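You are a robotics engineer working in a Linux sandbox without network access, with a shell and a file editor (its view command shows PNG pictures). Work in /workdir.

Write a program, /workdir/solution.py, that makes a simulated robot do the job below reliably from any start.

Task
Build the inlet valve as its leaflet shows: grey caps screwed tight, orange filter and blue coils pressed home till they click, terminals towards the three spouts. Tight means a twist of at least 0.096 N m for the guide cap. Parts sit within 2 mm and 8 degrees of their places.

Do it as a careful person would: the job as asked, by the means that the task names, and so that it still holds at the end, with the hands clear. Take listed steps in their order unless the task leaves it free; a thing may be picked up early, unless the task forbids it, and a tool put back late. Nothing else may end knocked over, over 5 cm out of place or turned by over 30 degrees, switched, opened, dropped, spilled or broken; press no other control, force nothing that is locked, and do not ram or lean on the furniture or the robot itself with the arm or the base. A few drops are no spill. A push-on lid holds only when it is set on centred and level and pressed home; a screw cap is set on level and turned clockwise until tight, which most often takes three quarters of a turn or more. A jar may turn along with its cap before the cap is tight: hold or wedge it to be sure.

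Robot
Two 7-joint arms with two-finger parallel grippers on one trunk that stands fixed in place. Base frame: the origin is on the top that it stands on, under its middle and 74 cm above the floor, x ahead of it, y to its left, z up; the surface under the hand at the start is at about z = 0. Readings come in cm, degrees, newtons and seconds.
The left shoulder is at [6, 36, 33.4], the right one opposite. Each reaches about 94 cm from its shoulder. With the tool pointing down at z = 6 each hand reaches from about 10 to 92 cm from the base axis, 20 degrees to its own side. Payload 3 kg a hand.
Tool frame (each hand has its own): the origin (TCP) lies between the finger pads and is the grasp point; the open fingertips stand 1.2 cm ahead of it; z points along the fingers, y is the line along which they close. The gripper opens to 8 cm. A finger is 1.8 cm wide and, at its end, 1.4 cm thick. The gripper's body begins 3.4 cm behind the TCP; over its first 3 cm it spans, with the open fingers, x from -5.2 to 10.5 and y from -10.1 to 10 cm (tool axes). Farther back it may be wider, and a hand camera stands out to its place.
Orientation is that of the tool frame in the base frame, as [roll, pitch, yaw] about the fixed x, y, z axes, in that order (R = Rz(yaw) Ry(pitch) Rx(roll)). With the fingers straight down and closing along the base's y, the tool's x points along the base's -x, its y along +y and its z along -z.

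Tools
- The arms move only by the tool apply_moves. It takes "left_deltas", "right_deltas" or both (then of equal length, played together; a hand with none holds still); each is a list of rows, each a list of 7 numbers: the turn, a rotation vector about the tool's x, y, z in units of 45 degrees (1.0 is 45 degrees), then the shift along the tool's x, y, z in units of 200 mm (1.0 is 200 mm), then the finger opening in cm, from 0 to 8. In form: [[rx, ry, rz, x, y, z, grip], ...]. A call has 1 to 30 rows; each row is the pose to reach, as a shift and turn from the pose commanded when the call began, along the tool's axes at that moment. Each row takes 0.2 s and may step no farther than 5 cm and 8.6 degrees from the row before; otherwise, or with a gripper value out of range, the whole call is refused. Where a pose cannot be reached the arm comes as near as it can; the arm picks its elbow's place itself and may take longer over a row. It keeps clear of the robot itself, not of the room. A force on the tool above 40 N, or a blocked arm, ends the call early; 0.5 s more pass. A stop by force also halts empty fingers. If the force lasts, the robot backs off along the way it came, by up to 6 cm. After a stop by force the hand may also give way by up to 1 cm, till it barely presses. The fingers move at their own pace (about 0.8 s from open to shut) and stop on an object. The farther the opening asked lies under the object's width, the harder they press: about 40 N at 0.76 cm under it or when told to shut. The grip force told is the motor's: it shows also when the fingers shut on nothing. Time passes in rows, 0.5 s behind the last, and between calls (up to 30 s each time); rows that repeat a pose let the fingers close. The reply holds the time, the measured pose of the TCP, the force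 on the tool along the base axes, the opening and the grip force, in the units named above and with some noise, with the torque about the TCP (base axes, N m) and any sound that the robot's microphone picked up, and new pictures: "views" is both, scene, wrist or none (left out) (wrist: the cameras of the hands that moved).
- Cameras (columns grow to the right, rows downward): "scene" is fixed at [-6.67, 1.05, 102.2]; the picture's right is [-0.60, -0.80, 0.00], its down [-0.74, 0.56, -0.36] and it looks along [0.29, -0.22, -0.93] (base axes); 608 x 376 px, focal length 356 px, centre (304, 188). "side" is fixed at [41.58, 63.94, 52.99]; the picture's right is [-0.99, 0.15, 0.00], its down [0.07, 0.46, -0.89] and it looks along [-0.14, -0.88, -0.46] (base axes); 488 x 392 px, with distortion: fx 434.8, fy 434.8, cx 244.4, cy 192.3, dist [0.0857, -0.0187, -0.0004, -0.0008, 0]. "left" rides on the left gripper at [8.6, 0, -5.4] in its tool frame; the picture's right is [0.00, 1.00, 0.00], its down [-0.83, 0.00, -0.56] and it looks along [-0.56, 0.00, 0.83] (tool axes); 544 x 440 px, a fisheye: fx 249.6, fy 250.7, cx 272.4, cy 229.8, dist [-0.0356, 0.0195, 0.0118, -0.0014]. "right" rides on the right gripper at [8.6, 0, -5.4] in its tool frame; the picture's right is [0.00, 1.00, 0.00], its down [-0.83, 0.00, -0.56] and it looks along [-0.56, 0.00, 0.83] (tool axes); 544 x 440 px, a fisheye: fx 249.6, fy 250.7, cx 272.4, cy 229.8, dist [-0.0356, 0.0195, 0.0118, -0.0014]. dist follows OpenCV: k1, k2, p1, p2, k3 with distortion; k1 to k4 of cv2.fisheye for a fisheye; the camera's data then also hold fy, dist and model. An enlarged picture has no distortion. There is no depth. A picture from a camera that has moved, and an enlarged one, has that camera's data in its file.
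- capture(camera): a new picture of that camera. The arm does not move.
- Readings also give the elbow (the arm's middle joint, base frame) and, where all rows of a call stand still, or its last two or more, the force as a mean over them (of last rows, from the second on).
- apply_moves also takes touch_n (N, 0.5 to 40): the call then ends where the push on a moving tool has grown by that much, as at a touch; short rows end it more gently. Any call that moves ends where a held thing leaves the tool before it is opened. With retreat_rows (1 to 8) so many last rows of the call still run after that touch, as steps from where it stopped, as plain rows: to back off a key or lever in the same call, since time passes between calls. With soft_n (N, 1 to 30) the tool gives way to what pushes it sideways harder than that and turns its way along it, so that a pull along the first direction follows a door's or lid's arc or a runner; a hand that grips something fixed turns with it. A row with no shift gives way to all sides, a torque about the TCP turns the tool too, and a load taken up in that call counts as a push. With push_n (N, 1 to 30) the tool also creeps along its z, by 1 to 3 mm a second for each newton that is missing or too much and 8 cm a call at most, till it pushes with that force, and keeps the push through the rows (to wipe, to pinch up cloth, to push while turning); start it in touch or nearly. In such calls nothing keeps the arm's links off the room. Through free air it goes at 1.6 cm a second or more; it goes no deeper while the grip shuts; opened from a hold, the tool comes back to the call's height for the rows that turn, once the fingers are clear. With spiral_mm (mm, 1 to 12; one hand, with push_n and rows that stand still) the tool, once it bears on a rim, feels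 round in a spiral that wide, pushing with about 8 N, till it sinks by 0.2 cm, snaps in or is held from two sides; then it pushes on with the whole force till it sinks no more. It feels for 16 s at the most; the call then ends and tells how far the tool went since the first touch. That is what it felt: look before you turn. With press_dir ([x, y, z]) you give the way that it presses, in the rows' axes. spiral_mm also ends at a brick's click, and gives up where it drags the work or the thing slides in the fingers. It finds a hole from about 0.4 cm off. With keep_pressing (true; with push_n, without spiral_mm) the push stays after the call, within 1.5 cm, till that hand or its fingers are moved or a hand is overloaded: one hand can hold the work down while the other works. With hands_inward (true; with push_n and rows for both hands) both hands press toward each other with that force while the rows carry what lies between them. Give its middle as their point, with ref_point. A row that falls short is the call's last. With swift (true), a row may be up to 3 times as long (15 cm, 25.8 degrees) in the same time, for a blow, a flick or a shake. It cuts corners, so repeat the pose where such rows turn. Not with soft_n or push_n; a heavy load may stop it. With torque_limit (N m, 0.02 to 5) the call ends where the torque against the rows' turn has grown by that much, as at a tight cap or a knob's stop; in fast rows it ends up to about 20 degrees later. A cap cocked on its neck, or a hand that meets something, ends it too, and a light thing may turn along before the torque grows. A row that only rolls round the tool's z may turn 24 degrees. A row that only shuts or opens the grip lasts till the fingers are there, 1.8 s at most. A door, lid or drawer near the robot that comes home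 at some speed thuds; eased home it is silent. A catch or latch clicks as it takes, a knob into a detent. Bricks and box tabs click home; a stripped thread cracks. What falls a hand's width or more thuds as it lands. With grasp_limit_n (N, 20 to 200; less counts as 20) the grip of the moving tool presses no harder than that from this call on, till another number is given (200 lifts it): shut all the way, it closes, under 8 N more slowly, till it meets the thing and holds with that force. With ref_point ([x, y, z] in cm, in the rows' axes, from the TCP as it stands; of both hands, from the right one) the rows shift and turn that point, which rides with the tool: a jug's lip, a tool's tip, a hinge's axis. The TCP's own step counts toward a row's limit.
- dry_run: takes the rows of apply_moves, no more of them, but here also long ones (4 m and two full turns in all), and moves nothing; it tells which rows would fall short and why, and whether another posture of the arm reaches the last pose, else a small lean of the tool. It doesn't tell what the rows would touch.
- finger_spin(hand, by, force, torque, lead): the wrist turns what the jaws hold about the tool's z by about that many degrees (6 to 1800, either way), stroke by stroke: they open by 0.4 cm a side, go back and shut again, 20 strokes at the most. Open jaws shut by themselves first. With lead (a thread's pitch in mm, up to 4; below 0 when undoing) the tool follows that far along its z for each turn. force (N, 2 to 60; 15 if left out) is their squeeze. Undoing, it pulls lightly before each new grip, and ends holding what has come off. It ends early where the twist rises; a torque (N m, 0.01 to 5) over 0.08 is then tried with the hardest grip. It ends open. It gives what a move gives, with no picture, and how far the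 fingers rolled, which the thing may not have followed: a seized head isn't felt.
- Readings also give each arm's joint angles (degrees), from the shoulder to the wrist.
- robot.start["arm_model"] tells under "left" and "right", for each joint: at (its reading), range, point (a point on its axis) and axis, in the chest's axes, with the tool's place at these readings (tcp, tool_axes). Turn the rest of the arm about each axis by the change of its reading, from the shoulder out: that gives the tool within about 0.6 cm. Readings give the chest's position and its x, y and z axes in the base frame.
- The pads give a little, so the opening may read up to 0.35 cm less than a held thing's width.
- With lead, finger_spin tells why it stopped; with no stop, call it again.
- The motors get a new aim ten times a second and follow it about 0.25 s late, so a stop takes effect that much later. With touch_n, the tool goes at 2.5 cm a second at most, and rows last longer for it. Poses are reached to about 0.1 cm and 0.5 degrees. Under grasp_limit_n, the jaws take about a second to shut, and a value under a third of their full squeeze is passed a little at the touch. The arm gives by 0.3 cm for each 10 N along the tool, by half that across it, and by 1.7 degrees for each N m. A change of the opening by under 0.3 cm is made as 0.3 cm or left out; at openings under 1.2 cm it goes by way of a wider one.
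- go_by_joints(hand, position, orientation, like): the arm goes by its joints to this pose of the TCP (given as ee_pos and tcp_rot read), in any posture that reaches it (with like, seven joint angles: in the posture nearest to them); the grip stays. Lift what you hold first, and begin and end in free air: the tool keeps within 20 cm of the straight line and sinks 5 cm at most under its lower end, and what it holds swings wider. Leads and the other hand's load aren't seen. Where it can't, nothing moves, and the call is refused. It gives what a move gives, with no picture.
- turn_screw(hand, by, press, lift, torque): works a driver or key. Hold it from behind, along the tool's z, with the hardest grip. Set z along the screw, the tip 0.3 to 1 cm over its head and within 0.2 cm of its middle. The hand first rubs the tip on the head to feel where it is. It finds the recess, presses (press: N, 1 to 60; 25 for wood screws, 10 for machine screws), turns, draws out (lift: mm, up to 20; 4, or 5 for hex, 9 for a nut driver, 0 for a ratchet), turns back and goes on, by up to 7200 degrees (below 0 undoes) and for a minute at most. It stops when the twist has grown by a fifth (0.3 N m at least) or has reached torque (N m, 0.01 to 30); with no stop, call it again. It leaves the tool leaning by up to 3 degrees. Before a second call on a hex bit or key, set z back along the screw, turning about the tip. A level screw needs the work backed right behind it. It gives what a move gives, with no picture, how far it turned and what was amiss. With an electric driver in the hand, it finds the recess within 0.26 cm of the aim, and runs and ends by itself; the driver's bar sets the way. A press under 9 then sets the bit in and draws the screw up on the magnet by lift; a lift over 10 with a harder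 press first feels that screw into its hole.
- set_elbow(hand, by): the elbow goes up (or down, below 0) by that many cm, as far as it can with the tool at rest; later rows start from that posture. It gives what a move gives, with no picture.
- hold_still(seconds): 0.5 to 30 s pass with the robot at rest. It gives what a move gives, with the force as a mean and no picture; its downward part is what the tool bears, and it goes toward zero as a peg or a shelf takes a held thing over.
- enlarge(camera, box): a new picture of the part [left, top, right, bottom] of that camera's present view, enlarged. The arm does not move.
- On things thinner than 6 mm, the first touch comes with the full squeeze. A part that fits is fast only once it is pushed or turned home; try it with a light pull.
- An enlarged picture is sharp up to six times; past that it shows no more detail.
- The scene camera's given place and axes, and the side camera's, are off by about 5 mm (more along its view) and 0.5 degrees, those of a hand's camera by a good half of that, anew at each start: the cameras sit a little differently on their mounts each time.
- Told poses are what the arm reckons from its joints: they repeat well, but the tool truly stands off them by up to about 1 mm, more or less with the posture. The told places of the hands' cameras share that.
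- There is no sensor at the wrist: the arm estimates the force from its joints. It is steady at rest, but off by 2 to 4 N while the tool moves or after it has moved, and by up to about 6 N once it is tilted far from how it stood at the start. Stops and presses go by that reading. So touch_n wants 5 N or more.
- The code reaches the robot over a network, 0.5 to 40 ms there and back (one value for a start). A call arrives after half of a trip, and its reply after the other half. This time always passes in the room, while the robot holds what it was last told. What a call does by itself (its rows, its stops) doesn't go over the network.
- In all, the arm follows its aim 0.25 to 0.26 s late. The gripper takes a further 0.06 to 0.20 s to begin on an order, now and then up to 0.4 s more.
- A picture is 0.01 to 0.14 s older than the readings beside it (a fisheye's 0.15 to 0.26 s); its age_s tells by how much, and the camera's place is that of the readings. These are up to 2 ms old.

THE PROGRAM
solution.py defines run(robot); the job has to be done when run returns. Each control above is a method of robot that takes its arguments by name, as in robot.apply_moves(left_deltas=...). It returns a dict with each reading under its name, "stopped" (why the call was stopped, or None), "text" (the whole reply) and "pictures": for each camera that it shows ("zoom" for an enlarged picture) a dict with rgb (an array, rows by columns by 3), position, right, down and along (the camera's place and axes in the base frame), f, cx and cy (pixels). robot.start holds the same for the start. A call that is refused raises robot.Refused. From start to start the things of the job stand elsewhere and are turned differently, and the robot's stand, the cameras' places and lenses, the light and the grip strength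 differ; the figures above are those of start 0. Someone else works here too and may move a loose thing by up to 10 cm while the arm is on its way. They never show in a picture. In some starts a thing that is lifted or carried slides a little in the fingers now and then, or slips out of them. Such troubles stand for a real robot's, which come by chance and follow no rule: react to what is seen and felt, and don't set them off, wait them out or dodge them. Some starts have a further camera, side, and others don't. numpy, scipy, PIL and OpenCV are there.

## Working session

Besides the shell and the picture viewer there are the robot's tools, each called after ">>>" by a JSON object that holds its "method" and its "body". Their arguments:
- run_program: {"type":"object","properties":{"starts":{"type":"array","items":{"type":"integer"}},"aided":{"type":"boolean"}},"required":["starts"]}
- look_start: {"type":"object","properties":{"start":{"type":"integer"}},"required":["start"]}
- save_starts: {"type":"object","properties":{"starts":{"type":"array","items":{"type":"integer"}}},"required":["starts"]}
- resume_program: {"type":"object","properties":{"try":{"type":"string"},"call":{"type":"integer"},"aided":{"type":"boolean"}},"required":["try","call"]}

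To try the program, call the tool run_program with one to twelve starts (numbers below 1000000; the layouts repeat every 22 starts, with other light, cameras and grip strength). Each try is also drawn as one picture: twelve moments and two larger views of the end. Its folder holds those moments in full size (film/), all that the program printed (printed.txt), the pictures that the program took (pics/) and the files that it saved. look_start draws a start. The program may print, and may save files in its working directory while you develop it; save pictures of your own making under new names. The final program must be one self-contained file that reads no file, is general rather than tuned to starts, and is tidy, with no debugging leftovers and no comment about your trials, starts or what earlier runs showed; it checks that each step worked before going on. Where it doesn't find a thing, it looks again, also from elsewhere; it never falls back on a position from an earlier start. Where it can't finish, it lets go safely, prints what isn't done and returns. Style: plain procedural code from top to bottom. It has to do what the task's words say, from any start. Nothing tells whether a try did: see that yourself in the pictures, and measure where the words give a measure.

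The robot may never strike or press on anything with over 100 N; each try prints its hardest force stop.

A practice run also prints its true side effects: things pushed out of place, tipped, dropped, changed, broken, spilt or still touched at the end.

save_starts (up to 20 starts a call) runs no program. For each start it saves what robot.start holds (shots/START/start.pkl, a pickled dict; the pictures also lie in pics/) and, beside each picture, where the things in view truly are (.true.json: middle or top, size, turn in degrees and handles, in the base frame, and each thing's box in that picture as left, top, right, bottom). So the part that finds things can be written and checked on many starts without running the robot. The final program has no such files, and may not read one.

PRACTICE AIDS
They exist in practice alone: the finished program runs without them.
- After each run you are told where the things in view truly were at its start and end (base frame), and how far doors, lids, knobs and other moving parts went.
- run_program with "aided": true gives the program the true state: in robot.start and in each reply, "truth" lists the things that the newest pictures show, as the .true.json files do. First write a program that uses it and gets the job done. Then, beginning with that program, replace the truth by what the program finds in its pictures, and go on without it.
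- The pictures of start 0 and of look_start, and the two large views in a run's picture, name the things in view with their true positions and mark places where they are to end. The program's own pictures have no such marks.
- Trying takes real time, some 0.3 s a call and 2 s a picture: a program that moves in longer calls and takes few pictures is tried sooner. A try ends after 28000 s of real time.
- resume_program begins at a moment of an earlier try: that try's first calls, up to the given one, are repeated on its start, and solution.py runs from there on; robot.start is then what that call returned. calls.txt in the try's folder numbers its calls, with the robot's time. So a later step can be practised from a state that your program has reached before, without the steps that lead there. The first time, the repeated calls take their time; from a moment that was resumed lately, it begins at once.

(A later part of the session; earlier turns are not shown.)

```bash
cd /workdir; cat src/a_geometry.py src/b_motion.py
```

```text
"""Builds the inlet valve: filter, diaphragms, plungers, guide caps, coils.

Lengths are in cm and angles in degrees. A pose is a 4 x 4 matrix in the base frame. A thing is a
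dict with its kind and its pose; its own frame has the origin in the middle of its underside and z
along its axis. The program maps the bench with the hand cameras, finds each part, stands it up
where that is needed, carries it to the valve, feels it into place and looks at the result.
"""
import heapq
from functools import lru_cache
from itertools import islice, product

import cv2
import numpy as np
from numpy.linalg import inv, norm
from scipy import ndimage
from scipy.sparse.csgraph import dijkstra
from scipy.spatial.distance import cdist
from scipy.spatial.transform import Rotation

# ---------------------------------------------------------------- the robot

HANDS = ("left", "right")
SHOULDER = {"left": np.array([6.0, 36.0, 33.4]), "right": np.array([6.0, -36.0, 33.4])}
MIRROR = {"left": -1.0, "right": 1.0}
LIMITS = np.array([[-164, 164], [-99, 99], [-164, 164], [6, 174], [-164, 164], [-33, 179], [-209, 119]], float)
LINK_OFFSET = (0, 0, 0, 8.25, -8.25, 0, 8.8)
LINK_LENGTH = (0, 0, 31.6, 0, 38.4, 0, 0)
LINK_TWIST = (0, -1, 1, 1, -1, 1, 1)
TOOL_LENGTH = 20.7
CAMERA = np.array([8.6, 0.0, -5.4])  # in the tool frame
CAMERA_SLANT = 34.3  # of its view to the fingers
PARKED = np.array([0.0, -25.0, 0.0, 100.0, 0.0, 90.0, 0.0])

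# Balls that cover an arm: link, centre in the link's frame, radius. The hand's come last.
ARM_BALLS = [
    (0, 0, -7, 0, 6), (0, 0, -3, 0, 6), (0, 0, 0, -11, 6), (0, 0, 0, -17, 6),
    (1, 0, 0, 3, 6), (1, 0, 0, 7, 7), (1, 0, -11, 0, 6), (1, 0, -17, 0, 6),
    (2, 0, 0, -5, 6), (2, 0, 0, -10, 6), (2, 8.25, 6, 0, 6), (2, 8.25, 2, 0, 6),
    (3, 0, 0, 2, 6), (3, 0, 0, 6, 6), (3, -8.25, 10, 0, 6), (3, -7, 5.5, 0, 6),
    (4, 0, 0, -22, 6), (4, 0, 5, -18, 5), (4, 0, 8, -13, 4), (4, 0, 9, -7, 4), (4, 0, 4.5, 0, 5.5),
    (4, 0, 8, 0, 5), (5, 0, 0, -0.5, 5.2), (5, 8.8, 3.5, 0, 4.8), (5, 8.8, -1.5, 0, 4.8),
    (6, 0, 0, -13.5, 4.7), (6, 0, 5.5, -12.5, 3.2), (6, 0, -5.5, -12.5, 3.2)]
HAND_BALLS = [(6, 0, y, z, 3.1) for y in (-7.5, -3.75, 0, 3.75, 7.5) for z in (-5.7, -8.2)] + [
    (6, -3.2, 0, -7.5, 2.8), (6, 8.9, 0, -6.5, 2.1), (6, 5, 0, -8.5, 1.5),
    (6, 0, -4.5, -1, 2.4), (6, 0, 4.5, -1, 2.4), (6, 0, 0, 1.1, 2.3)]
BALLS = np.array(ARM_BALLS + HAND_BALLS, float)
BALL_LINK = BALLS[:, 0].astype(int)
OF_HAND = np.arange(len(BALLS)) >= len(ARM_BALLS)
BALL_PAIRS = np.array([(first, second) for first, second in product(range(len(BALLS)), repeat=2)
                       if BALL_LINK[second] - BALL_LINK[first] >= (3 if first == 5 else 4) or first < 19 and OF_HAND[second]]).T

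# ---------------------------------------------------------------- shapes

# A solid is an upright prism: centre x, y, half sides x, y, corner radius, bore radius, foot, top, colour.
# A ROUGH one only stands for the room that something takes up: its edges are not looked for.
PLAIN, GREY, DARK, LIGHT, ORANGE, BLUE, WOOD, BENCH, ROUGH = range(9)


def drum(radius, foot, top, colour=PLAIN, bore=0.0, x=0.0, y=0.0):
    return x, y, 0, 0, radius, bore, foot, top, colour


def block(xs, ys, zs, colour=PLAIN, corner=0.0, bore=0.0):
    return (np.mean(xs), np.mean(ys), np.ptp(xs) / 2 - corner, np.ptp(ys) / 2 - corner, corner, bore,
            min(zs), max(zs), colour)


SEATS = (5.2, 0.0, -5.2)
INLET = 5.6
SHAPES = {kind: np.array(solids, float) for kind, solids in {
    "filter": [drum(0.95, 0, 1.3), drum(1.2, 1.3, 1.5, ORANGE),
               block((-0.75, 0.75), (-0.2, 0.2), (1.5, 2.8), ORANGE)],
    "diaphragm": [drum(1.2, 0, 0.3, DARK), drum(0.6, 0.3, 1.3, LIGHT, bore=0.42)],
    "plunger": [drum(0.35, 0, 2.6), drum(0.235, 2.6, 3.2)],
    "cap": [drum(1.79, 0, 0.95, GREY, bore=1.5), drum(1.79, 0.95, 1.2, GREY), drum(1.1, 1.2, 1.8, GREY),
            drum(0.575, 1.8, 4.65, GREY)],
    "coil": [block((-0.75, 0.75), (-1.62, 1.62), (0, 2.8), LIGHT, bore=0.6),
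             block((-1.4, 1.4), (-1.5, 1.5), (0.12, 2.68), BLUE, corner=0.3, bore=0.6),
             block((1.4, 1.9), (-1.1, 1.1), (1.2, 2.37), BLUE),
             block((1.9, 2.8), (0.23, 0.87), (1.76, 1.84)), block((1.9, 2.8), (-0.87, -0.23), (1.76, 1.84))],
    "rack": [block((-6, 6), (-1.6, 1.6), (0, 1.0), WOOD)],
    "valve": [block((-5.1, 7.93), (-10.82, 10.82), (0, 1.02), LIGHT),
              block((-0.72, 0.72), (-8, 8), (1, 2.51)), block((0, INLET - 1.1), (-0.72, 0.72), (1, 2.51)),
              drum(1.33, 1, 4.34, bore=1.0, x=INLET)]
    + [block((-1, 1), (8 * side, 10.6 * side), (1, 2.9), ROUGH) for side in (-1, 1)]
    + [solid for y in SEATS for solid in (
        drum(1.7, 1, 2.9, y=y), drum(1.43, 2.9, 3.58, bore=1.23, y=y), drum(0.36, 3.12, 3.13, DARK, y=y),
        block((-4.3, -1.5), (y - 0.55, y + 0.55), (1.3, 2.5), ROUGH))],
    "stand": [block((-11, 7.5), (-4.5, 4.5), (0, 12), corner=2)]
    + [solid for y in (-36, 36) for solid in (
        drum(7.4, 0, 4, x=6, y=y), drum(0, 6.7, 14, x=6, y=y),
        block((-10, 5), (y - 9.8, y + 9.8), (0, 3), corner=1),
        block((-9, 5), (y - 7.5, y + 7.5), (3, 12), corner=3))],
}.items()}
STAND_MARGINS = np.array([2.0] + [1.0, 10.15, 1.0, 1.5] * 2)  # that the robot keeps from the solids of its stand
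CAMERA_POLE = np.array([[0.0, 0.0, 10.0], [-20.0, 0.0, 85.0]])


def hand_solids(opening):
    """The gripper in its tool frame; the two fingertips come first."""
    half = opening / 2
    fingers = [block((-x, x), (side * (half + inner), side * (half + outer)), zs)
               for x, inner, outer, zs in ((0.88, 0, 1.45, (-0.55, 1.2)), (0.95, 0.75, 2.05, (-1.4, -0.55)),
                                           (1.05, 0.75, 2.65, (-3.4, -1.4))) for side in (-1, 1)]
    return np.array(fingers + [block((-2.6, 2.6), (-10.2, 10.2), (-10.3, -3.4), corner=1),
                               block((-5.2, -2.6), (-2.5, 2.5), (-10, -4.6)),
                               block((7.2, 9.7), (-1.3, 1.3), (-7.8, -5.2)),
                               block((9.7, 10.6), (-1.3, 1.3), (-7.8, -6.2)),
                               block((2.6, 6.8), (-0.6, 0.6), (-10.3, -6))])


# ---------------------------------------------------------------- what is known at present

X, Y, Z = np.eye(3)
robot = None
now = {}  # the latest readings
asked = {}  # the opening asked of each hand
refused = {hand: [] for hand in HANDS}  # postures that the robot would not go to or on from
unfinished = []  # the goals that a hand has set out for without getting its work there done
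given_up = set()  # the kinds of part of which one has been looked for in vain
heard = []  # the sounds that the microphone has picked up
held = {}  # the part that a hand holds, with its pose in the tool frame
lenses = {}  # a first picture of each hand's camera, for its data
mount = {}  # how far each hand's camera sits off its told place
bench_tint = {}  # the colour of the bench in each hand's camera
things = []  # the valve, the rack and the parts that lie about or are fitted
bench = {}  # the map: the walls, and whatever else stands on the bench
usable = []  # the hands whose cameras are calibrated; the first one builds the valve


class Trouble(Exception):
    """A step that did not work out and may be tried again."""


# ---------------------------------------------------------------- geometry

def dot(a, b):
    return (a * b).sum(-1)


def unit(v):
    return v / (norm(v, axis=-1, keepdims=True) + 1e-12)


def angle_between(a, b):
    return np.degrees(np.arccos(np.clip(dot(unit(a), unit(b)), -1, 1)))


def heading(direction):
    return np.degrees(np.arctan2(direction[1], direction[0]))


def pose(place=(0, 0, 0), axes=np.eye(3)):
    result = np.eye(4)
    result[:3, :3], result[:3, 3] = axes, place
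    return result


def turn(axis, degrees):
    return pose(axes=Rotation.from_rotvec(axis * degrees, degrees=True).as_matrix())


def spin_of(change):
    return Rotation.from_matrix(change[:3, :3]).as_rotvec(degrees=True)


def carry(frame, points):
    return np.asarray(points) @ frame[:3, :3].T + frame[:3, 3]


def raised(frame, height):
    return pose(height * Z) @ frame


def pointing_down(yaw, lean=0.0):
    """The tool's attitude with its camera towards yaw; a lean above zero lowers the camera."""
    return turn(Z, yaw) @ turn(X, 180) @ turn(Y, -lean)


def distances(solids, points):
    """The signed distance of each point to each solid."""
    off = points[..., None, :2] - solids[:, :2]
    out = np.abs(off) - solids[:, 2:4]
    ox, oy = out[..., 0], out[..., 1]
    side = np.hypot(np.maximum(ox, 0), np.maximum(oy, 0)) + np.minimum(np.maximum(ox, oy), 0) - solids[:, 4]
    side = np.where(solids[:, 5] > 0, np.maximum(side, solids[:, 5] - np.hypot(off[..., 0], off[..., 1])), side)
    up = np.maximum(solids[:, 6] - points[..., None, 2], points[..., None, 2] - solids[:, 7])
    return np.hypot(np.maximum(side, 0), np.maximum(up, 0)) + np.minimum(np.maximum(side, up), 0)


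def edges_of(solids, spacing):
    """Points along the edges of solids, each with the edge's direction."""
    rows = []
    for x, y, hx, hy, radius, bore, foot, top, _ in solids:
        rim = []
        for r, ax, ay in ((radius, hx, hy), (bore, 0, 0)):
            count = 4 * int(np.ceil(np.pi * r / 2 / spacing))
            for a in (np.arange(count) + 0.5) * 2 * np.pi / max(count, 1):
                c, s = np.cos(a), np.sin(a)
                rim.append((r * c + ax * np.sign(c), r * s + ay * np.sign(s), -s, c))
        for side in (-1, 1):
            rim += [(t, side * (hy + radius), 1, 0) for t in spread(-hx, hx, spacing)]
            rim += [(side * (hx + radius), t, 0, 1) for t in spread(-hy, hy, spacing)]
        rows += [(x + u, y + v, z, du, dv, 0) for u, v, du, dv in rim for z in (foot, top)]
        if radius == 0:
            rows += [(x + u, y + v, z, 0, 0, 1) for u in (-hx, hx) for v in (-hy, hy)
                     for z in spread(foot, top, spacing)]
    return np.array(rows)


def spread(low, high, spacing):
    count = int(np.ceil((high - low) / spacing))
    return low + (np.arange(count) + 0.5) * (high - low) / max(count, 1)


def corners_of(solids):
    return np.array([(x + u * (hx + 0.7 * r), y + v * (hy + 0.7 * r), z) for x, y, hx, hy, r, _, foot, top, _ in solids
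                     for u in (-1, 1) for v in (-1, 1) for z in (foot, top)])


HULLS = {kind: np.vstack([edges_of(solids, 0.5)[:, :3], corners_of(solids)]) for kind, solids in SHAPES.items()}
MIDDLES = {kind: (hull.min(0) + hull.max(0)) / 2 for kind, hull in HULLS.items()}
HALVES = {kind: np.ptp(hull, axis=0) / 2 for kind, hull in HULLS.items()}
RADII = {kind: norm(hull - MIDDLES[kind], axis=1).max() for kind, hull in HULLS.items()}


def middle(thing):
    return carry(thing["pose"], MIDDLES[thing["kind"]])


def resting(kind, attitude, place):
    """The pose of a part in this attitude that touches the bench, its middle over place."""
    centre = carry(attitude, MIDDLES[kind])
    return pose((place[0] - centre[0], place[1] - centre[1], -carry(attitude, HULLS[kind])[:, 2].min())) @ attitude


def tilt_of(thing):
    return angle_between(thing["pose"][:3, 2], Z)


# ---------------------------------------------------------------- kinematics

LINKS = np.array([pose(offset * X) @ turn(X, 90 * twist) @ pose(length * Z)
                  for offset, twist, length in zip(LINK_OFFSET, LINK_TWIST, LINK_LENGTH)])


def joint_signs(hand):
    m = MIRROR[hand]
    return np.array([m, 1, m, -1, m, -1, m])


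def link_frames(hand, joints):
    """Axes and origins of the seven links for each posture; the last is the tool's."""
    angles = np.radians(np.atleast_2d(joints) * joint_signs(hand) + [0, 0, 0, 0, 0, 180, 180])
    turns = np.zeros((len(angles), 7, 4, 4)) + np.eye(4)
    turns[..., 0, 0] = turns[..., 1, 1] = np.cos(angles)
    turns[..., 1, 0], turns[..., 0, 1] = np.sin(angles), -np.sin(angles)
    frames = LINKS @ turns
    for j in range(1, 7):
        frames[:, j] = frames[:, j - 1] @ frames[:, j]
    frames[:, 6, :, 3] += TOOL_LENGTH * frames[:, 6, :, 2]
    return frames[..., :3, :3], frames[..., :3, 3] + SHOULDER[hand]


def tool_at(hand, joints):
    axes, origins = link_frames(hand, joints)
    return pose(origins[0, 6], axes[0, 6])


def postures(hand, goal):
    """The postures that reach a pose, for all settings of the last joint in steps."""
    last = np.tile(np.arange(LIMITS[6, 0] + 2, LIMITS[6, 1], 5.0), 4)
    wrist_side = np.repeat([1, 1, -1, -1], len(last) // 4)
    shoulder_side = np.repeat([1, -1, 1, -1], len(last) // 4)
    t7 = np.radians(MIRROR[hand] * last + 180)[:, None]
    x6, y6 = np.cos(t7) * goal[:3, 0] - np.sin(t7) * goal[:3, 1], -goal[:3, 2]
    span = goal[:3, 3] + TOOL_LENGTH * y6 - LINK_OFFSET[6] * x6 - SHOULDER[hand]
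    length = norm(span, axis=1)
    upper, fore = np.hypot(LINK_LENGTH[2], LINK_OFFSET[3]), np.hypot(LINK_LENGTH[4], LINK_OFFSET[3])
    upper_bend, fore_bend = np.arctan2(LINK_OFFSET[3], LINK_LENGTH[2]), np.arctan2(LINK_OFFSET[3], LINK_LENGTH[4])
    with np.errstate(invalid="ignore"):
        t4 = np.arccos((upper ** 2 + fore ** 2 - length ** 2) / (2 * upper * fore)) - np.pi - upper_bend - fore_bend
        beta = np.arccos((fore ** 2 + length ** 2 - upper ** 2) / (2 * fore * length)) + fore_bend
        dx, dy = dot(span, x6), dot(span, y6)
        t6 = np.pi / 2 - np.arctan2(dy, dx) - wrist_side * np.arccos(length * np.cos(beta) / np.hypot(dx, dy))
    s6, c6, s4, c4 = (f(t)[:, None] for t in (t6, t4) for f in (np.sin, np.cos))
    z5, x5 = s6 * x6 + c6 * y6, c6 * x6 - s6 * y6
    x4 = -unit(span - dot(span, z5)[:, None] * z5)
    z4 = np.cross(x4, z5)
    z3, x3 = s4 * x4 + c4 * z5, c4 * x4 - s4 * z5
    angles = np.stack([np.arctan2(shoulder_side * z3[:, 1], shoulder_side * z3[:, 0]),
                       shoulder_side * np.arccos(np.clip(z3[:, 2], -1, 1)),
                       np.arctan2(-shoulder_side * z4[:, 2], -shoulder_side * x3[:, 2]), t4,
                       np.arctan2(-dot(x5, z4), dot(x5, x4)), t6 - np.pi, t7[:, 0]], 1)
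    joints = (np.degrees(angles) * joint_signs(hand) + 180) % 360 - 180
    joints[:, 6] = last
    return joints[leeway(joints) > 0]


def leeway(joints):
    """How far the tightest joint is from the end of its range."""
    return np.minimum(joints - LIMITS[:, 0], LIMITS[:, 1] - joints).min(-1)


def jacobians(hand, axes, origins):
    """How the tool moves for each joint; a radian of its turn counts as 20 cm."""
    spins = axes[..., 2] * joint_signs(hand)[:, None]
    return np.concatenate([np.cross(spins, origins[:, 6:] - origins), 20 * spins], -1)


def follow(hand, joints, goal):
    """Where postures end when the tool goes straight to a pose nearby, and how far each falls short."""
    for _ in range(4):
        axes, origins = link_frames(hand, joints)
        spin = np.cross(axes[:, 6].transpose(0, 2, 1), goal[:3, :3].T).sum(1) / 2
        short = np.hstack([goal[:3, 3] - origins[:, 6], 20 * spin])
        rates = jacobians(hand, axes, origins)
< truncated lines 318-370 >
...e(thing)[:2]) for thing in things]
    room, stand = np.minimum(free_space(centres) - 1.0 * ~OF_HAND, centres[..., 2]), np.full(pole.shape, 30.0)
    low = (centres[..., 2] < 24) & (BALL_LINK >= 2)
    near = distances(np.vstack([SHAPES["stand"]] + drums), centres[low])
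    stand[low] = (near[:, :len(STAND_MARGINS)] - STAND_MARGINS).min(-1) + 0.9
    room[low] = np.minimum(room[low], near[:, len(STAND_MARGINS):].min(-1, initial=np.inf))
    unlike = np.abs((np.atleast_2d(joints)[:, None] - np.reshape(refused[hand], (-1, 7))) / (4, 4, 4, 4, 4, 4, 20))
    arm = (BALL_LINK >= 2) & ~OF_HAND
    gaps = [own, partner.min(-1).reshape(pole.shape) - radii, pole - radii, (stand - radii)[:, arm], (room - radii)[:, arm],
            unlike.max(-1) - 2, (stand - radii)[:, OF_HAND], (room - radii)[:, OF_HAND]]
    return np.column_stack([gap.min(1, initial=30) for gap in gaps])


def top_of(thing):
    return (HULLS[thing["kind"]] @ thing["pose"][2, :3]).max() + thing["pose"][2, 3]


@lru_cache(maxsize=None)
def hand_model(opening):
    """The gripper's solids, its body with a margin, and points on their edges."""
    solids = hand_solids(opening)
    solids[6:, 2:4] += 0.25
    solids[6:, 6:8] += (-0.25, 0.25)
    return solids, np.vstack([edges_of(solids[:6], 0.6)[:, :3], corners_of(solids), edges_of(solids[6:], 1.2)[:, :3]])


def gap_between(solids, points, frame, thing):
    """How near a body, given by solids and points in its own frame, comes to a thing; 2 cm at the most."""
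    kind = thing["kind"]
    change = inv(thing["pose"]) @ frame
    local = carry(change, points)
    near = local[(np.abs(local - MIDDLES[kind]) < HALVES[kind] + 2).all(1)]
    back = carry(inv(change), HULLS[kind])
    back = back[((back > points.min(0) - 2) & (back < points.max(0) + 2)).all(1)]
    return min(distances(SHAPES[kind], near).min(initial=2), distances(solids, back).min(initial=2))


def stand_gap(points):
    return (distances(SHAPES["stand"], points) - STAND_MARGINS).min()


def hand_gap(frame, opening, obstacles):
    """How near the gripper comes to the room and to these things on its way down to a pose."""
    solids, points = hand_model(round(opening, 1))
    placed = carry(frame, points)
    if placed[:, 2].min() < 0.1:
        return -1.0
    gap = min(free_space(placed).min() - 0.3, 2 * stand_gap(placed))
    for thing in obstacles:
        if gap > 0 and norm(middle(thing) - frame[:3, 3]) < RADII[thing["kind"]] + 15:
            gap = min([gap] + [gap_between(solids, points, raised(frame, up), thing) for up in (0, 1)])
    return gap


# ---------------------------------------------------------------- planning the arm's way

def steps_between(start, goal, shift, degrees):
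    """Poses along the straight way, each within a shift and a turn of the one before."""
    move, spin = goal[:3, 3] - start[:3, 3], spin_of(inv(start) @ goal)
    count = int(max(1, np.ceil(norm(move) / shift), np.ceil(norm(spin) / degrees)))
    return [pose(move * k / count) @ start @ turn(spin, k / count) for k in range(1, count + 1)]


def glided(hand, joints, start, goal):
    """Where postures end after a glide from one pose to another, and which of them get there."""
    good = np.ones(len(joints), bool)
    for frame in steps_between(start, goal, 8, 25):
        joints, short = follow(hand, joints, frame)
        good &= (short < 0.05) & (leeway(joints) > 1.5)
    return joints, good


def reach(hand, way):
    """The cost and the posture in which to begin a pass along straight lines through these poses.

    The hand's own room at poses down among the things is left to a closer check.
    """
    joints = postures(hand, way[0])
    joints = joints[leeway(joints) > 3]
    passed = [joints[::1 + len(joints) // 30]]
    for start, goal in zip(way, way[1:]):
        joints, good = glided(hand, passed[-1], start, goal)
        passed = [joints[good] for joints in passed + [joints]]
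    if not len(passed[0]):
        return np.inf, None
    passed = np.array(passed)
    gaps = np.array([arm_gaps(hand, joints, PARKED) for joints in passed])
    gaps[[False] + [frame[2, 3] < 8.5 for frame in way[1:]], :, -2:] = 30
    swing_gaps = gaps[0] - SWING_MARGINS
    agility = np.linalg.svd(jacobians(hand, *link_frames(hand, passed.reshape(-1, 7))), compute_uv=False)[:, -1]
    cost = (np.abs(passed[0] - joints_of(hand)).max(1) / 120 + 4 * (swing_gaps.min(1) < 0.6)
            + np.maximum(0, 5 - np.minimum(gaps.min(0), swing_gaps)[:, :-2].min(1)) ** 2 / 5
            + np.maximum(0, 15 - leeway(passed).min(0)) ** 2 / 60
            + np.maximum(0, 7 - agility.reshape(len(passed), -1).min(0)) ** 2 / 5)
    cost[gaps.min((0, 2)) < 0.6] = np.inf
    return cost.min(), passed[0, cost.argmin()]


def change_cost(hand):
    """The cost of having to park the other arm first."""
    return 1.5 if np.abs(joints_of(other(hand)) - PARKED).max() > 8 else 0.0


def repeat_cost(act):
    """The cost of an act for being like those that did not work."""
    return 4 * sum((np.abs(act["goal"] - goal) < (0.3, 0.3, 0.3, 1.5)).all() for goal in unfinished) if "goal" in act else 0


def cheapest(acts, *checks):
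    """The act that costs about the least. Each check adds its cost, and is made only where it may matter."""
    queue = sorted((act["cost"] + change_cost(act["hand"]) + repeat_cost(act), 0, number * 0.618 % 1, number)
                   for number, act in enumerate(acts))
    best, worth_trying = None, np.inf
    while queue and queue[0][0] < worth_trying:
        cost, passed, order, number = heapq.heappop(queue)
        more = checks[passed](acts[number])
        acts[number]["cost"] += more
        worth_trying -= 0.05 if passed else 0
        if passed + 1 < len(checks):
            heapq.heappush(queue, (cost + more - 0.5, passed + 1, order, number))
        elif cost + more < np.inf and (best is None or cost + more < best[0]):
            best = cost + more, acts[number]
            worth_trying = min(worth_trying, cost + more - 0.5)


def add_way(act, ways):
    """Gives an act the best of these ways, each with its cost, and the posture to begin it in."""
    least, ends = np.inf, postures(act["hand"], ways[0][1][-1])
    if len(ends) and (arm_gaps(act["hand"], ends, PARKED)[:, :-2].min(1) > 0.3).any():
        for cost, way in sorted(ways, key=lambda choice: choice[0]):
            more, posture = reach(act["hand"], way) if cost + 2 < least else (np.inf, None)
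            if cost + more < least:
                least = cost + more
                act.update(way=way, posture=posture)
    return least


def add_descent(act):
    """Plans the way down to a goal on the bench; near a shoulder the hand may have to glide in from outside."""
    goal = act["goal"]
    outward = min(((goal[:3, 3] - shoulder) * (1, 1, 0) for shoulder in SHOULDER.values()), key=norm)
    ways = [((HOVER - height) / 3, [raised(goal, height - goal[2, 3]), goal]) for height in (*HOVERS, 9)]
    if norm(outward) < 30:
        ways += [(cost + 1.5, [pose(9 * unit(outward)) @ way[0], *way]) for cost, way in ways]
        ways += [(4, [pose(far * unit(outward) + 2 * Z) @ raised(goal, 5), raised(goal, 5), goal]) for far in (3, 6)]
        ways += [(4, [raised(goal, 4.5), goal])]
    if norm(outward) < 24:
        opening = act.get("opening", 4)
        if "part" in act and goal[2, 2] > -0.9 and all(hand_gap(goal @ pose(-far * Z), opening, things) > 0.1 for far in (1.5, 3, 5)):
            ways += [(4, [goal @ pose(-far * Z), goal]) for far in (7, 10)]
        points = hand_model(round(opening, 1))[1]
        ways = [(cost, way) for cost, way in ways if all(
            stand_gap(carry(frame, points)) > 0.05 for leg in zip(way, way[1:]) for frame in steps_between(*leg, 2, 30))]
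    return add_way(act, ways) if ways else np.inf


def add_sighting(act):
    """Plans the way down to a goal on the valve, by a pose from which the camera sees the target steeply."""
    goal, ways = act["goal"], []
    for height in HOVERS:
        over = raised(goal, height - goal[2, 3])
        sight = act["target"] - carry(over, CAMERA)
        for slant in np.radians([6, 18, 31]):
            ray = goal[:3, :3] @ (-np.sin(slant), 0, np.cos(slant))
            way = [pose(sight - ray * sight[2] / ray[2]) @ over, over, goal] + act.get("after", [])
            ways.append((2 * slant + (HOVER - height) / 4, way))
    return add_way(act, ways)


def joint_line(start, goal):
    return np.linspace(start, goal, int(np.abs(goal - start).max() / 3) + 2)


def route(hand, goal, margin):
    """Postures through which the arm can swing from where it is to the goal posture, or None."""
    ends, resting_arm = np.array([joints_of(hand), goal]), joints_of(other(hand))
    end_gaps = arm_gaps(hand, ends, resting_arm)

    def clear(joints):
        away = np.abs(joints[:, None] - ends).max(-1)
        wanted = np.minimum(margin + SWING_MARGINS, (end_gaps - 0.3 + 0.05 * away[..., None]).min(1))
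        return (arm_gaps(hand, joints, resting_arm) >= wanted).all(1) & ((leeway(joints) > 3) | (away.min(1) < 9))

    if clear(joint_line(*ends)).all():
        return [goal]
    stops = [PARKED[None], (PARKED + ends) / 2]
    for joints in ends[:, None]:
        for _ in range(5):
            joints = follow(hand, joints, raised(tool_at(hand, joints), 7))[0]
            stops.append(joints)
    stops = np.vstack(stops)
    chance = np.random.default_rng()
    for scatter in (20, 45):
        share = chance.random((200, 1))
        mixed = share * chance.choice(stops, 200) + (1 - share) * chance.choice(stops, 200)
        stops = np.vstack([stops, np.clip(mixed + chance.normal(0, scatter, mixed.shape), *(LIMITS + (8, -8)).T)])
    stops = np.vstack([ends, stops[clear(stops)]])
    cost = np.abs(stops[:, None] - stops).max(-1) + norm(stops[:, None] - stops, axis=-1) / 2 + 30
    checked = set()
    for _ in range(1500):
        towards = dijkstra(cost, indices=1, return_predecessors=True)[1]
        if towards[0] < 0:
            break
        path = [0]
        while path[-1] != 1:
            path.append(towards[path[-1]])
        for leg in zip(path, path[1:]):
            if leg not in checked and not clear(joint_line(*stops[list(leg)])).all():
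                cost[leg] = cost[leg[::-1]] = 0
                break
            checked.add(leg)
        else:
            return [*stops[path[1:-1]], goal]
    return None


def short_legs(hand, start, goal):
    """Splits a swing into legs on which the tool neither strays far from the straight line nor sinks.

    High up the robot may end a leg in a posture of its own choice, so that the legs are kept very short there.
    """
    places = link_frames(hand, joint_line(start, goal))[1][:, 6]
    stray = norm(places - np.linspace(places[0], places[-1], len(places)), axis=1).max()
    sure = places[-1, 2] < 42 or np.abs(goal - start)[:6].max() < 11 or goal is PARKED
    if sure and stray < 15 and places[:, 2].min() > min(places[0, 2], places[-1, 2]) - 3:
        return [goal]
    half = (start + goal) / 2
    return short_legs(hand, start, half) + short_legs(hand, half, goal)


# ---------------------------------------------------------------- moving

def command(name, **arguments):
    try:
        reply = getattr(robot, name)(**arguments)
    except robot.Refused as refusal:
        raise Trouble(f"{name} was refused: {refusal}")
    now.update(reply, settled=name in ("hold_still", "capture", "enlarge"))
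    heard.extend(line for line in reply["text"].splitlines() if line.startswith("heard"))
    return reply


def rows_for(hand, frames):
    changes = [inv(tool(hand)) @ frame for frame in frames]
    return {hand + "_deltas": [[*map(float, spin_of(change) / 45), *map(float, change[:3, 3] / 20), float(asked[hand])]
                               for change in changes]}


def glide(hand, goal, pace=3.0, **options):
    """Takes the tool straight to a pose, pace cm a row."""
    pace = max(pace, norm(goal[:3, 3] - tool(hand)[:3, 3]) / 29)
    reply = command("apply_moves", **rows_for(hand, steps_between(tool(hand), goal, pace, 8)), **options)
    if not reply["stopped"] and norm(goal[:3, 3] - tool(hand)[:3, 3]) > 0.8:
        refused[hand].extend([joints_of(hand), follow(hand, joints_of(hand)[None], goal)[0][0]])
        raise Trouble(f"the {hand} hand does not get to where it should")
    return reply


def move(hand, goal, **options):
    """A glide that is to meet nothing."""
    if glide(hand, goal, **options)["stopped"]:
        raise Trouble(f"the {hand} hand was {now['stopped']}")


def lower(hand, goal):
    """A glide down among the things, which ends at a light touch."""
    move(hand, goal, pace=1.0, touch_n=8)


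def stand(hand, rows, **options):
    """Rows that keep the pose, for the fingers or for a push."""
    return command("apply_moves", **rows_for(hand, [tool(hand)] * rows), **options)


def set_opening(hand, opening, **options):
    asked[hand] = opening
    return stand(hand, 1, **options)


def rise(hand, height):
    if tool(hand)[2, 3] < height - 0.5:
        move(hand, raised(tool(hand), height - tool(hand)[2, 3]))


def go_by_joints(hand, joints):
    frame = tool_at(hand, joints)
    angles = Rotation.from_matrix(frame[:3, :3]).as_euler("xyz", degrees=True)
    return command("go_by_joints", hand=hand, position=frame[:3, 3].tolist(), orientation=angles.tolist(),
                   like=joints.tolist())


def swing_leg(hand, start, stop):
    """Goes from one posture to the next, by halves or by a glide if need be; tells whether it kept to the plan."""
    try:
        stopped = go_by_joints(hand, stop)["stopped"]
    except Trouble:
        if np.abs(stop - start).max() > 15:
            return swing_leg(hand, start, (start + stop) / 2) and swing_leg(hand, (start + stop) / 2, stop)
        refused[hand].append(stop)
        stopped = glide(hand, tool_at(hand, stop))["stopped"]
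    if stopped:
        refused[hand].append(joints_of(hand))
        go_by_joints(hand, start)
        raise Trouble(f"the {hand} arm was {stopped}")
    return norm(balls_at(hand, stop) - balls_at(hand, joints_of(hand)), axis=-1).max() < 8


def swing(hand, goal):
    """Takes the arm to a posture by its joints."""
    for _ in range(4):
        if np.abs(joints_of(hand) - goal).max() < 1:
            return
        stops = route(hand, goal, 2.5) or route(hand, goal, 1.2) or route(hand, goal, 0.5)
        if stops is None:
            break
        stops = [end for leg in zip([joints_of(hand)] + stops, stops) for end in short_legs(hand, *leg)]
        if all(swing_leg(hand, *leg) for leg in zip([joints_of(hand)] + stops, stops)):
            return
    if goal is not PARKED:
        refused[hand].append(goal)
    raise Trouble(f"the {hand} arm finds no way to the posture planned")


def travel(hand, goal):
    """Parks the other arm and takes this one to a posture."""
    if change_cost(hand):
        swing(other(hand), PARKED)
    swing(hand, goal)
```

```bash
cd /workdir; sed -n 312,334p src/a_geometry.py; sed -n 1,50p src/b_motion.py
```

```text
    """Where postures end when the tool goes straight to a pose nearby, and how far each falls short."""
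    for _ in range(4):
        axes, origins = link_frames(hand, joints)
        spin = np.cross(axes[:, 6].transpose(0, 2, 1), goal[:3, :3].T).sum(1) / 2
        short = np.hstack([goal[:3, 3] - origins[:, 6], 20 * spin])
        rates = jacobians(hand, axes, origins)
        step = rates @ np.linalg.solve(rates.transpose(0, 2, 1) @ rates + 0.5 * np.eye(6), short[..., None])
        joints = joints + np.degrees(np.clip(step[..., 0], -0.3, 0.3))
    return joints, norm(short, axis=1)


def tool(hand):
    return pose(now[hand + "_ee_pos"], Rotation.from_euler("xyz", now[hand + "_tcp_rot"], degrees=True).as_matrix())


def joints_of(hand):
    return np.array(now[hand + "_joint angles"], float)


def other(hand):
    return HANDS[1 - HANDS.index(hand)]




# ---------------------------------------------------------------- clearance

MAP_CORNER = np.array([-15.0, -100.0, 0.0])
MAP_CELLS = (106, 150, 45)  # of 1 cm each
TALLEST = 28  # what is taken to stand wherever the bench top has not been seen
HOVER = 14.0  # the height of the TCP between two steps
HOVERS = (HOVER, 12.0)  # the lower one is for where the wrist can't bend enough
SWING_MARGINS = np.array([2, 5.2, 0, 2.1, 0, 0, 2.1, 0])  # by how much a swing needs wider gaps than a glide


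def free_space(points):
    """How far points are from the walls and from the foreign things on the bench."""
    cells = np.moveaxis(points - MAP_CORNER, -1, 0)
    mapped = ndimage.map_coordinates(bench["distance"], cells, order=1, mode="nearest")
    return np.minimum(mapped, np.minimum(points[..., 1] - bench["side wall"], bench["far wall"] - points[..., 0]))


def balls_at(hand, joints):
    """The centres of an arm's balls for each posture; the left arm is the right one's mirror image."""
    axes, origins = link_frames("right", joints)
    return (origins[:, BALL_LINK] + np.einsum("nkij,kj->nki", axes[:, BALL_LINK], BALLS[:, 1:4])) * (1, MIRROR[hand], 1)


def arm_gaps(hand, joints, other_joints):
    """For each posture: the arm's gaps to itself, to the other arm, to the camera pole, to the stand, to the
    room and to the postures that were refused, then the hand's gaps to the stand and to the room."""
    centres, radii = balls_at(hand, joints), BALLS[:, 4]
    first, second = BALL_PAIRS
    own = norm(centres[:, first] - centres[:, second], axis=-1) - radii[first] - radii[second]
    partner = cdist(centres.reshape(-1, 3), balls_at(other(hand), other_joints)[0]) - radii - 0.8
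    pole = CAMERA_POLE[1] - CAMERA_POLE[0]
    along = np.clip(dot(centres - CAMERA_POLE[0], pole) / dot(pole, pole), 0, 1)
    pole = norm(centres - CAMERA_POLE[0] - along[..., None] * pole, axis=-1) - 5.5
    drums = [drum(RADII[thing["kind"]], 0, top_of(thing), PLAIN, 0, *middle(thing)[:2]) for thing in things]
    room, stand = np.minimum(free_space(centres) - 1.0 * ~OF_HAND, centres[..., 2]), np.full(pole.shape, 30.0)
    low = (centres[..., 2] < 24) & (BALL_LINK >= 2)
    near = distances(np.vstack([SHAPES["stand"]] + drums), centres[low])
    stand[low] = (near[:, :len(STAND_MARGINS)] - STAND_MARGINS).min(-1) + 0.9
    room[low] = np.minimum(room[low], near[:, len(STAND_MARGINS):].min(-1, initial=np.inf))
    unlike = np.abs((np.atleast_2d(joints)[:, None] - np.reshape(refused[hand], (-1, 7))) / (4, 4, 4, 4, 4, 4, 20))
    arm = (BALL_LINK >= 2) & ~OF_HAND
    gaps = [own, partner.min(-1).reshape(pole.shape) - radii, pole - radii, (stand - radii)[:, arm], (room - radii)[:, arm],
            unlike.max(-1) - 2, (stand - radii)[:, OF_HAND], (room - radii)[:, OF_HAND]]
    return np.column_stack([gap.min(1, initial=30) for gap in gaps])


def top_of(thing):
    return (HULLS[thing["kind"]] @ thing["pose"][2, :3]).max() + thing["pose"][2, 3]
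```

```bash
cd /workdir; cat src/f_plan.py
```

```text
# ---------------------------------------------------------------- where the parts belong

# For each kind, in the leaflet's order: the height of its foot when it is home, how far above that it begins
# to enter and how far above it it comes to rest, the push in N that snaps it in, and how it may be turned.
ANY_YAW = range(0, 360, 15)
FITS = {"filter": dict(foot=3.1, entry=1.4, rest=0.7, push=20, yaws=(90, 270)),
        "diaphragm": dict(foot=3.15, entry=0.45, rest=0, push=0, yaws=ANY_YAW),
        "plunger": dict(foot=3.6, entry=0.85, rest=0, push=0, yaws=ANY_YAW),
        "cap": dict(foot=2.9, entry=2.7, rest=0.3, push=0, yaws=ANY_YAW),
        "coil": dict(foot=4.7, entry=2.85, rest=0.5, push=30, yaws=(180,))}
PLACES = [("filter", INLET, 0.0)] + [(kind, 0.0, y) for kind in list(FITS)[1:] for y in sorted(SEATS, key=abs)]


def home_of(place, yaw=None):
    kind, x, y = place
    yaw = FITS[kind]["yaws"][0] if yaw is None else yaw
    return all_of("valve")[0]["pose"] @ pose((x, y, FITS[kind]["foot"])) @ turn(Z, yaw)


def part_at(place):
    return next((thing for thing in things if thing.get("place") == place), None)


def loose(kind):
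    return [thing for thing in all_of(kind) if "place" not in thing]


def next_place():
    return next((place for place in PLACES if not part_at(place)), None)


def when_due(kind, planner, *arguments):
    """Makes a plan with the valve as it will stand when the turn of a kind of part has come."""
    count, due = len(things), list(FITS)[:list(FITS).index(kind) + 1]
    if kind != next_place()[0]:
        things.extend([dict(kind=place[0], pose=home_of(place)) for place in PLACES if place[0] in due and not part_at(place)])
    plan = planner(*arguments)
    del things[count:]
    return plan


# ---------------------------------------------------------------- choosing how to take a part and where to put it

# A hold: its place on the part, the line along which the fingers close (None for any), the width between
# them, how far it lies ahead of the TCP, how far it extends to the sides, how far askew the fingers may
# come, and a handicap. With a handicap under 1 the part can be fitted. The cap's last hold pinches the
# edge of its skirt as it lies.
HOLDS = {"filter": [((0, 0, 2.45), Y, 0.4, 0.5, 0.5, 0, 0), ((0, 0, 2.45), X, 1.5, 0.5, 0, 0, 0.9),
                    ((0, 0, 1.4), None, 2.4, 0.5, 0, 0, 1)],
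         "diaphragm": [((0, 0, 1.0), None, 1.2, 0.9, 0, 0, 0), ((0, 0, 0.15), None, 2.4, 0.6, 0, 0, 2)],
         "plunger": [((0, 0, 2.1), None, 0.7, 0.5, 0.5, 45, 0)],
         "cap": [((0, 0, 3.25), None, 1.15, 0.5, 0.8, 45, 0), ((0, 0, 0.6), None, 3.58, 0.6, 0.3, 0, 2),
                 ((-1.5, 0, 0.6), Z, 1.2, 0.9, 0.5, 30, 2)],
         "coil": [((0, 0, 1.9), Y, 3.24, 0.6, 0.8, 15, 0), ((0.25, 0, 2.2), X, 3.3, 0.97, 0.8, 15, 3)]}
STEADY_TILT = {"filter": 22, "diaphragm": 54, "plunger": 8, "cap": 47, "coil": 25}  # from which it rights itself
LYING_TILT = {"filter": 79, "diaphragm": 121, "plunger": 90, "cap": 110.5, "coil": 90}
LYING_COST = 10  # of a part that has to be taken once more to stand it up
PICK_LEANS = (0, 10, -10, 20, -20, 30, -30, -40, -50)
STRETCHED = list(product((0, 10, 15, 20, 25, 30, 35, -20, -40, -50),
                         ((0, 0), (1, 0), (-1, 0), (1, 0.65), (-1, -0.65)), ((0, 0), (1, 0), (-1, 0), (0, 20), (0, -20))))
FALLEN = list(product((*PICK_LEANS, 35), ((0, 0), (0, 0.65), (0, -0.65)), [(0, 0)], (False, True)))
FLAT = ("filter", "coil")
PUT_LEANS = range(-65, 40, 5)
STROKE = 90  # by how much the wrist turns a cap at a time
RELEASE = 0.6  # by how much the fingers open to let go
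fitting_costs = {}  # for each place and hold, what it costs the building hand to get there


def lowest_point(frame, opening):
    return (hand_model(round(opening, 1))[1] @ frame[2, :3]).min() + frame[2, 3]


def turn_onto(first, second):
    """The least turn that takes one direction to another."""
    return turn(unit(np.cross(first, second)), angle_between(first, second))


def line_of(part, hold, yaw):
    """The line across a hold along which fingers close that have their camera about towards yaw."""
    across, axes, wanted = HOLDS[part["kind"]][hold][1], part["pose"][:3, :3], pointing_down(yaw)[:3, 1]
    if across is None and abs(axes[2, 2]) > 0.9:
        return wanted
    line = unit(np.cross(axes[:, 2], Z)) if across is None else axes @ across
    return line if dot(line, wanted) > 0 else -line


def grasp_of(part, hold, yaw, skew=0, lean=0, edge=(0, 0), side=(0, 0), shallow=False):
    """How the fingers would close on one of a part's holds, clear of the bench; None if they can't.

    Fingers that come askew or rolled turn the part into line as they close. With an edge they take the hold
    near its end and with the edge of the pads. With a side they open wide and draw it in, or come rolled.
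    A shallow grasp is with their very tips.
    """
    spot, _, width, depth, extent, _, handicap = HOLDS[part["kind"]][hold]
    line = line_of(part, hold, yaw)
    ahead = unit(np.cross(Z, line))
    centre = pose(carry(part["pose"], spot) + edge[0] * extent * ahead * (part["kind"] in FLAT or tilt_of(part) > 45))
    goal = centre @ pointing_down(heading(ahead) + skew, lean) @ turn(X, side[1]) @ pose((edge[1], 0, -depth))
    span = width + angle_between(line, goal[:3, 1]) / 22
    aside = side[0] * (6.9 - span) / 2
    back = np.clip(np.inf if shallow else (0.2 - lowest_point(goal, span + 1)) / -goal[2, 2], 0, 1.1 - depth)
    if lowest_point(goal @ pose(-back * Z), span + 1) < 0.1 or abs(line[2]) > 0.75:
        return None
    gripped = centre @ turn_onto(line, goal[:3, 1]) @ inv(centre) @ part["pose"]
    return dict(part=part, kind=part["kind"], hold=hold, manner=(yaw, skew, lean, edge, side, shallow), width=width,
                goal=goal @ pose((0, aside, -back)), inside=inv(goal @ pose(-back * Z)) @ gripped,
                askew=span, span=span + 2 * abs(aside), fits=handicap < 1 and lean == skew == 0 and tilt_of(part) <= 15,
                cost=handicap + abs(lean) / 20 + span - width + abs(skew) / 12 + norm(edge) * 2 + abs(aside)
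                + abs(side[1]) / 8 + 2 * shallow)


def grasps(part, stretched=False):
    """The ways to take a part; the stretched ones are for a part in a corner."""
    fallen = tilt_of(part) > 15 and (part["kind"] != "cap" or part.get("propped"))
    manners = FALLEN if fallen else [(lean,) for lean in PICK_LEANS]
    if stretched:
        manners = [(*manner, shallow) for manner in STRETCHED for shallow in {False, bool(fallen)}]
    for hold, (_, across, _, _, _, most_skew, _) in enumerate(HOLDS[part["kind"]]):
        yaw = heading(np.cross(Z, line_of(part, hold, 0)))
        skews = range(-40, 41, 10) if stretched else range(-most_skew, most_skew + 1, 15)
        turns = product((yaw, yaw + 180), skews)
        if across is None and abs(part["pose"][2, 2]) > 0.9:
            turns = product(range(0, 360, 10 if stretched else 15), [0])
        for (yaw, skew), manner in product(turns, manners):
            grasp = grasp_of(part, hold, yaw, skew, *manner)
            if grasp and hand_gap(grasp["goal"], grasp["span"] + 0.6, []) > 0.1:
                yield grasp


def add_room(act):
    """Chooses how wide to open for a grasp, and tells the cost of a tight way in."""
    kind, goal, others = act["kind"], act["goal"], [thing for thing in things if thing is not act["part"]]
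    gripped = dict(kind=kind, pose=goal @ act["inside"])
    if gap_between(*hand_model(round(act["width"] + 0.3, 1)), goal, gripped) < 0.05 or (act["span"] > act["width"] + 0.2 and any(
            gap_between(SHAPES[kind], HULLS[kind], gripped["pose"], thing) < 0 for thing in others)):
        return np.inf
    least = np.inf
    for slack in (0.8, 0.5, 0.3):
        opening = min(8.0, act["span"] + 2 * slack)
        gap = min(hand_gap(goal, opening, others), gap_between(*hand_model(round(opening, 1)), goal, act["part"]) + 0.05)
        cost = 8 * max(0, 0.6 - min(gap, slack)) if gap > 0.1 else np.inf
        if cost < least:
            least, act["opening"] = cost, opening
        if gap > slack - 0.3 or gap < -0.6:
            break
    return least


def plan_fitting(hand, grip, place, obstacles):
    """The act that takes a part, held so, to its place."""
    def add_gap(act):
        gap = hand_gap(act["goal"], grip["width"] + RELEASE, obstacles)
        return 2 * max(0, 0.5 - gap) if gap > 0.05 else np.inf

    homes = [home_of(place, yaw) for yaw in FITS[place[0]]["yaws"]]
    return cheapest([dict(cost=0, hand=hand, home=home, goal=home @ inv(grip["inside"]), target=home[:3, 3],
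                          after=[home @ turn(Z, -STROKE) @ inv(grip["inside"])] * (place[0] == "cap"))
                     for home in homes], add_gap, add_sighting)


def plan_direct(parts, place):
    """The best grasp of one of these parts with which the building hand can fit it at once."""
    def add_fitting(act):
        key = place, act["hold"], len(FITS[act["kind"]]["yaws"]) == 1 and act["inside"][0, 0] > 0
        if key not in fitting_costs:
            fitting = plan_fitting(act["hand"], act, place, all_of("valve"))
            fitting_costs[key] = fitting["cost"] / 2 if fitting else np.inf
        return fitting_costs[key]

    return cheapest([dict(grasp, hand=usable[0]) for part in parts for grasp in grasps(part) if grasp["fits"]],
                    add_fitting, add_room, add_descent)


def put_downs(grip):
    """The best ways to stand a part up that is held so, or else to lay it down: cost and tool pose."""
    kind, choices = grip["kind"], []
    for lean in PUT_LEANS:
        frame = resting(kind, pose(axes=(pointing_down(0, lean) @ grip["inside"])[:3, :3]), (0, 0))
        tilt, goal = angle_between(frame[:3, 2], Z), frame @ inv(grip["inside"])
        if lowest_point(goal, grip["width"]) > 0.15:
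            lying = LYING_COST + abs(tilt - LYING_TILT[kind]) / 10
            choices.append((abs(lean) / 40 + (tilt / 10 if tilt <= STEADY_TILT[kind] else lying), goal))
    return sorted(choices, key=lambda choice: choice[0])[:4]


def plan_fetch(parts, standing=False, stretched=False):
    """The best grasp, by either hand, with which to set one of these parts out anew, standing if that is asked."""
    def add_put_down(act):
        cost = min((cost for cost, _ in put_downs(act)), default=np.inf)
        return cost if cost < LYING_COST else np.inf if standing else cost + LYING_COST * act["part"].get("moves", 0)

    return cheapest([dict(grasp, hand=hand, fits=False, cost=grasp["cost"] + (hand != usable[0]))
                     for part in parts for grasp in grasps(part, stretched) for hand in usable],
                    add_put_down, add_room, add_descent)


def free_spots():
    """Places on the bare bench, each with its cost, the roomiest near the valve first."""
    grid = map_grid(2)
    room = np.minimum(ndimage.distance_transform_edt(bench["bare"])[::2, ::2] + 4, free_space(grid + 4 * Z))
    for solids, frame in [(SHAPES["stand"], np.eye(4))] + [(SHAPES[thing["kind"]], thing["pose"]) for thing in things]:
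        room = np.minimum(room, distances(solids, carry(inv(frame), grid + 0.5 * Z)).min(-1))
    cost = np.maximum(0, 10 - room) ** 2 / 10 + norm(grid - middle(all_of("valve")[0]), axis=-1) / 15
    cost[(room < 3.5) | ~ndimage.binary_erosion(bench["bare"], iterations=2)[::2, ::2]] = np.inf
    while np.isfinite(cost.min()):
        best = np.unravel_index(cost.argmin(), cost.shape)
        yield cost[best], tuple(grid[best])
        cost[norm(grid - grid[best], axis=-1) < 3] = np.inf


@lru_cache(maxsize=None)
def ease_at(hand, spot):
    """What it costs a hand to come straight down to a spot of the bench."""
    act = cheapest([dict(cost=0, hand=hand, goal=pose(spot + 2 * Z) @ pointing_down(yaw)) for yaw in range(0, 360, 90)],
                   add_descent)
    return act["cost"] if act else np.inf


def settled(kind, frame):
    """The part as it will rest when it is let go in this pose and tips about its lowest point."""
    axis, hull = frame[:3, 2], carry(frame, HULLS[kind])
    pivot = pose(hull[hull[:, 2] < hull[:, 2].min() + 0.05].mean(0))
    attitude = turn_onto(axis, Z) @ pose(axes=frame[:3, :3])
    if angle_between(axis, Z) > STEADY_TILT[kind]:
        attitude = turn(Z, heading(axis)) @ turn(Y, LYING_TILT[kind])
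    tipped = pivot @ turn_onto(axis, attitude[:3, 2]) @ inv(pivot) @ frame
    return dict(kind=kind, pose=resting(kind, attitude, carry(tipped, MIDDLES[kind])))


def plan_put_down():
    """The act that sets the held part down where it can be taken well for its next step."""
    hand, kind, known = held["hand"], held["kind"], {}
    place = next(place for place in PLACES if place[0] == kind and not part_at(place))

    def add_ease(act):
        return min(ease_at(usable[0], act["spot"]), 20) / 2 + min(ease_at(hand, act["spot"]), 12) / 2

    def add_gap(act):
        gap = hand_gap(act["goal"], min(8, held["width"] + 2), things)
        return 2 * max(0, 1.5 - gap) if gap > 0.1 else np.inf

    def add_prospect(act):
        part = settled(kind, act["goal"] @ held["inside"])
        upright = tilt_of(part) < 1
        key = act["spot"], upright, not (upright and FITS[kind]["yaws"] is ANY_YAW) and act["yaw"]
        if key not in known:
            known[key] = when_due(kind, plan_direct, [part], place) if upright else when_due(kind, plan_fetch, [part], True)
        return known[key]["cost"] / 3 if known[key] else np.inf

    leans = put_downs(held)
    acts = [dict(cost=cost + more, hand=hand, goal=pose(spot) @ turn(Z, yaw) @ goal, spot=spot, yaw=yaw)
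            for cost, spot in islice(free_spots(), 80) for more, goal in leans for yaw in range(0, 360, 30)]
    return cheapest(acts, add_ease, add_gap, add_descent, add_prospect) or cheapest(acts, add_gap, add_descent)


def choose_builder():
    """Puts first the hand that gets at all of the valve most easily."""
    def hardest(hand):
        acts = [cheapest([dict(cost=0, hand=hand, target=home_of(place)[:3, 3],
                               goal=pose(home_of(place)[:3, 3] + 2.5 * Z) @ pointing_down(yaw))
                          for yaw in range(0, 360, 90)], add_sighting) for place in PLACES[:4]]
        return max(act["cost"] if act else np.inf for act in acts)

    costs = {hand: hardest(hand) for hand in usable}
    if not np.isfinite(list(costs.values())).any():
        raise Trouble("neither hand can work at the valve")
    usable.sort(key=costs.get)
```

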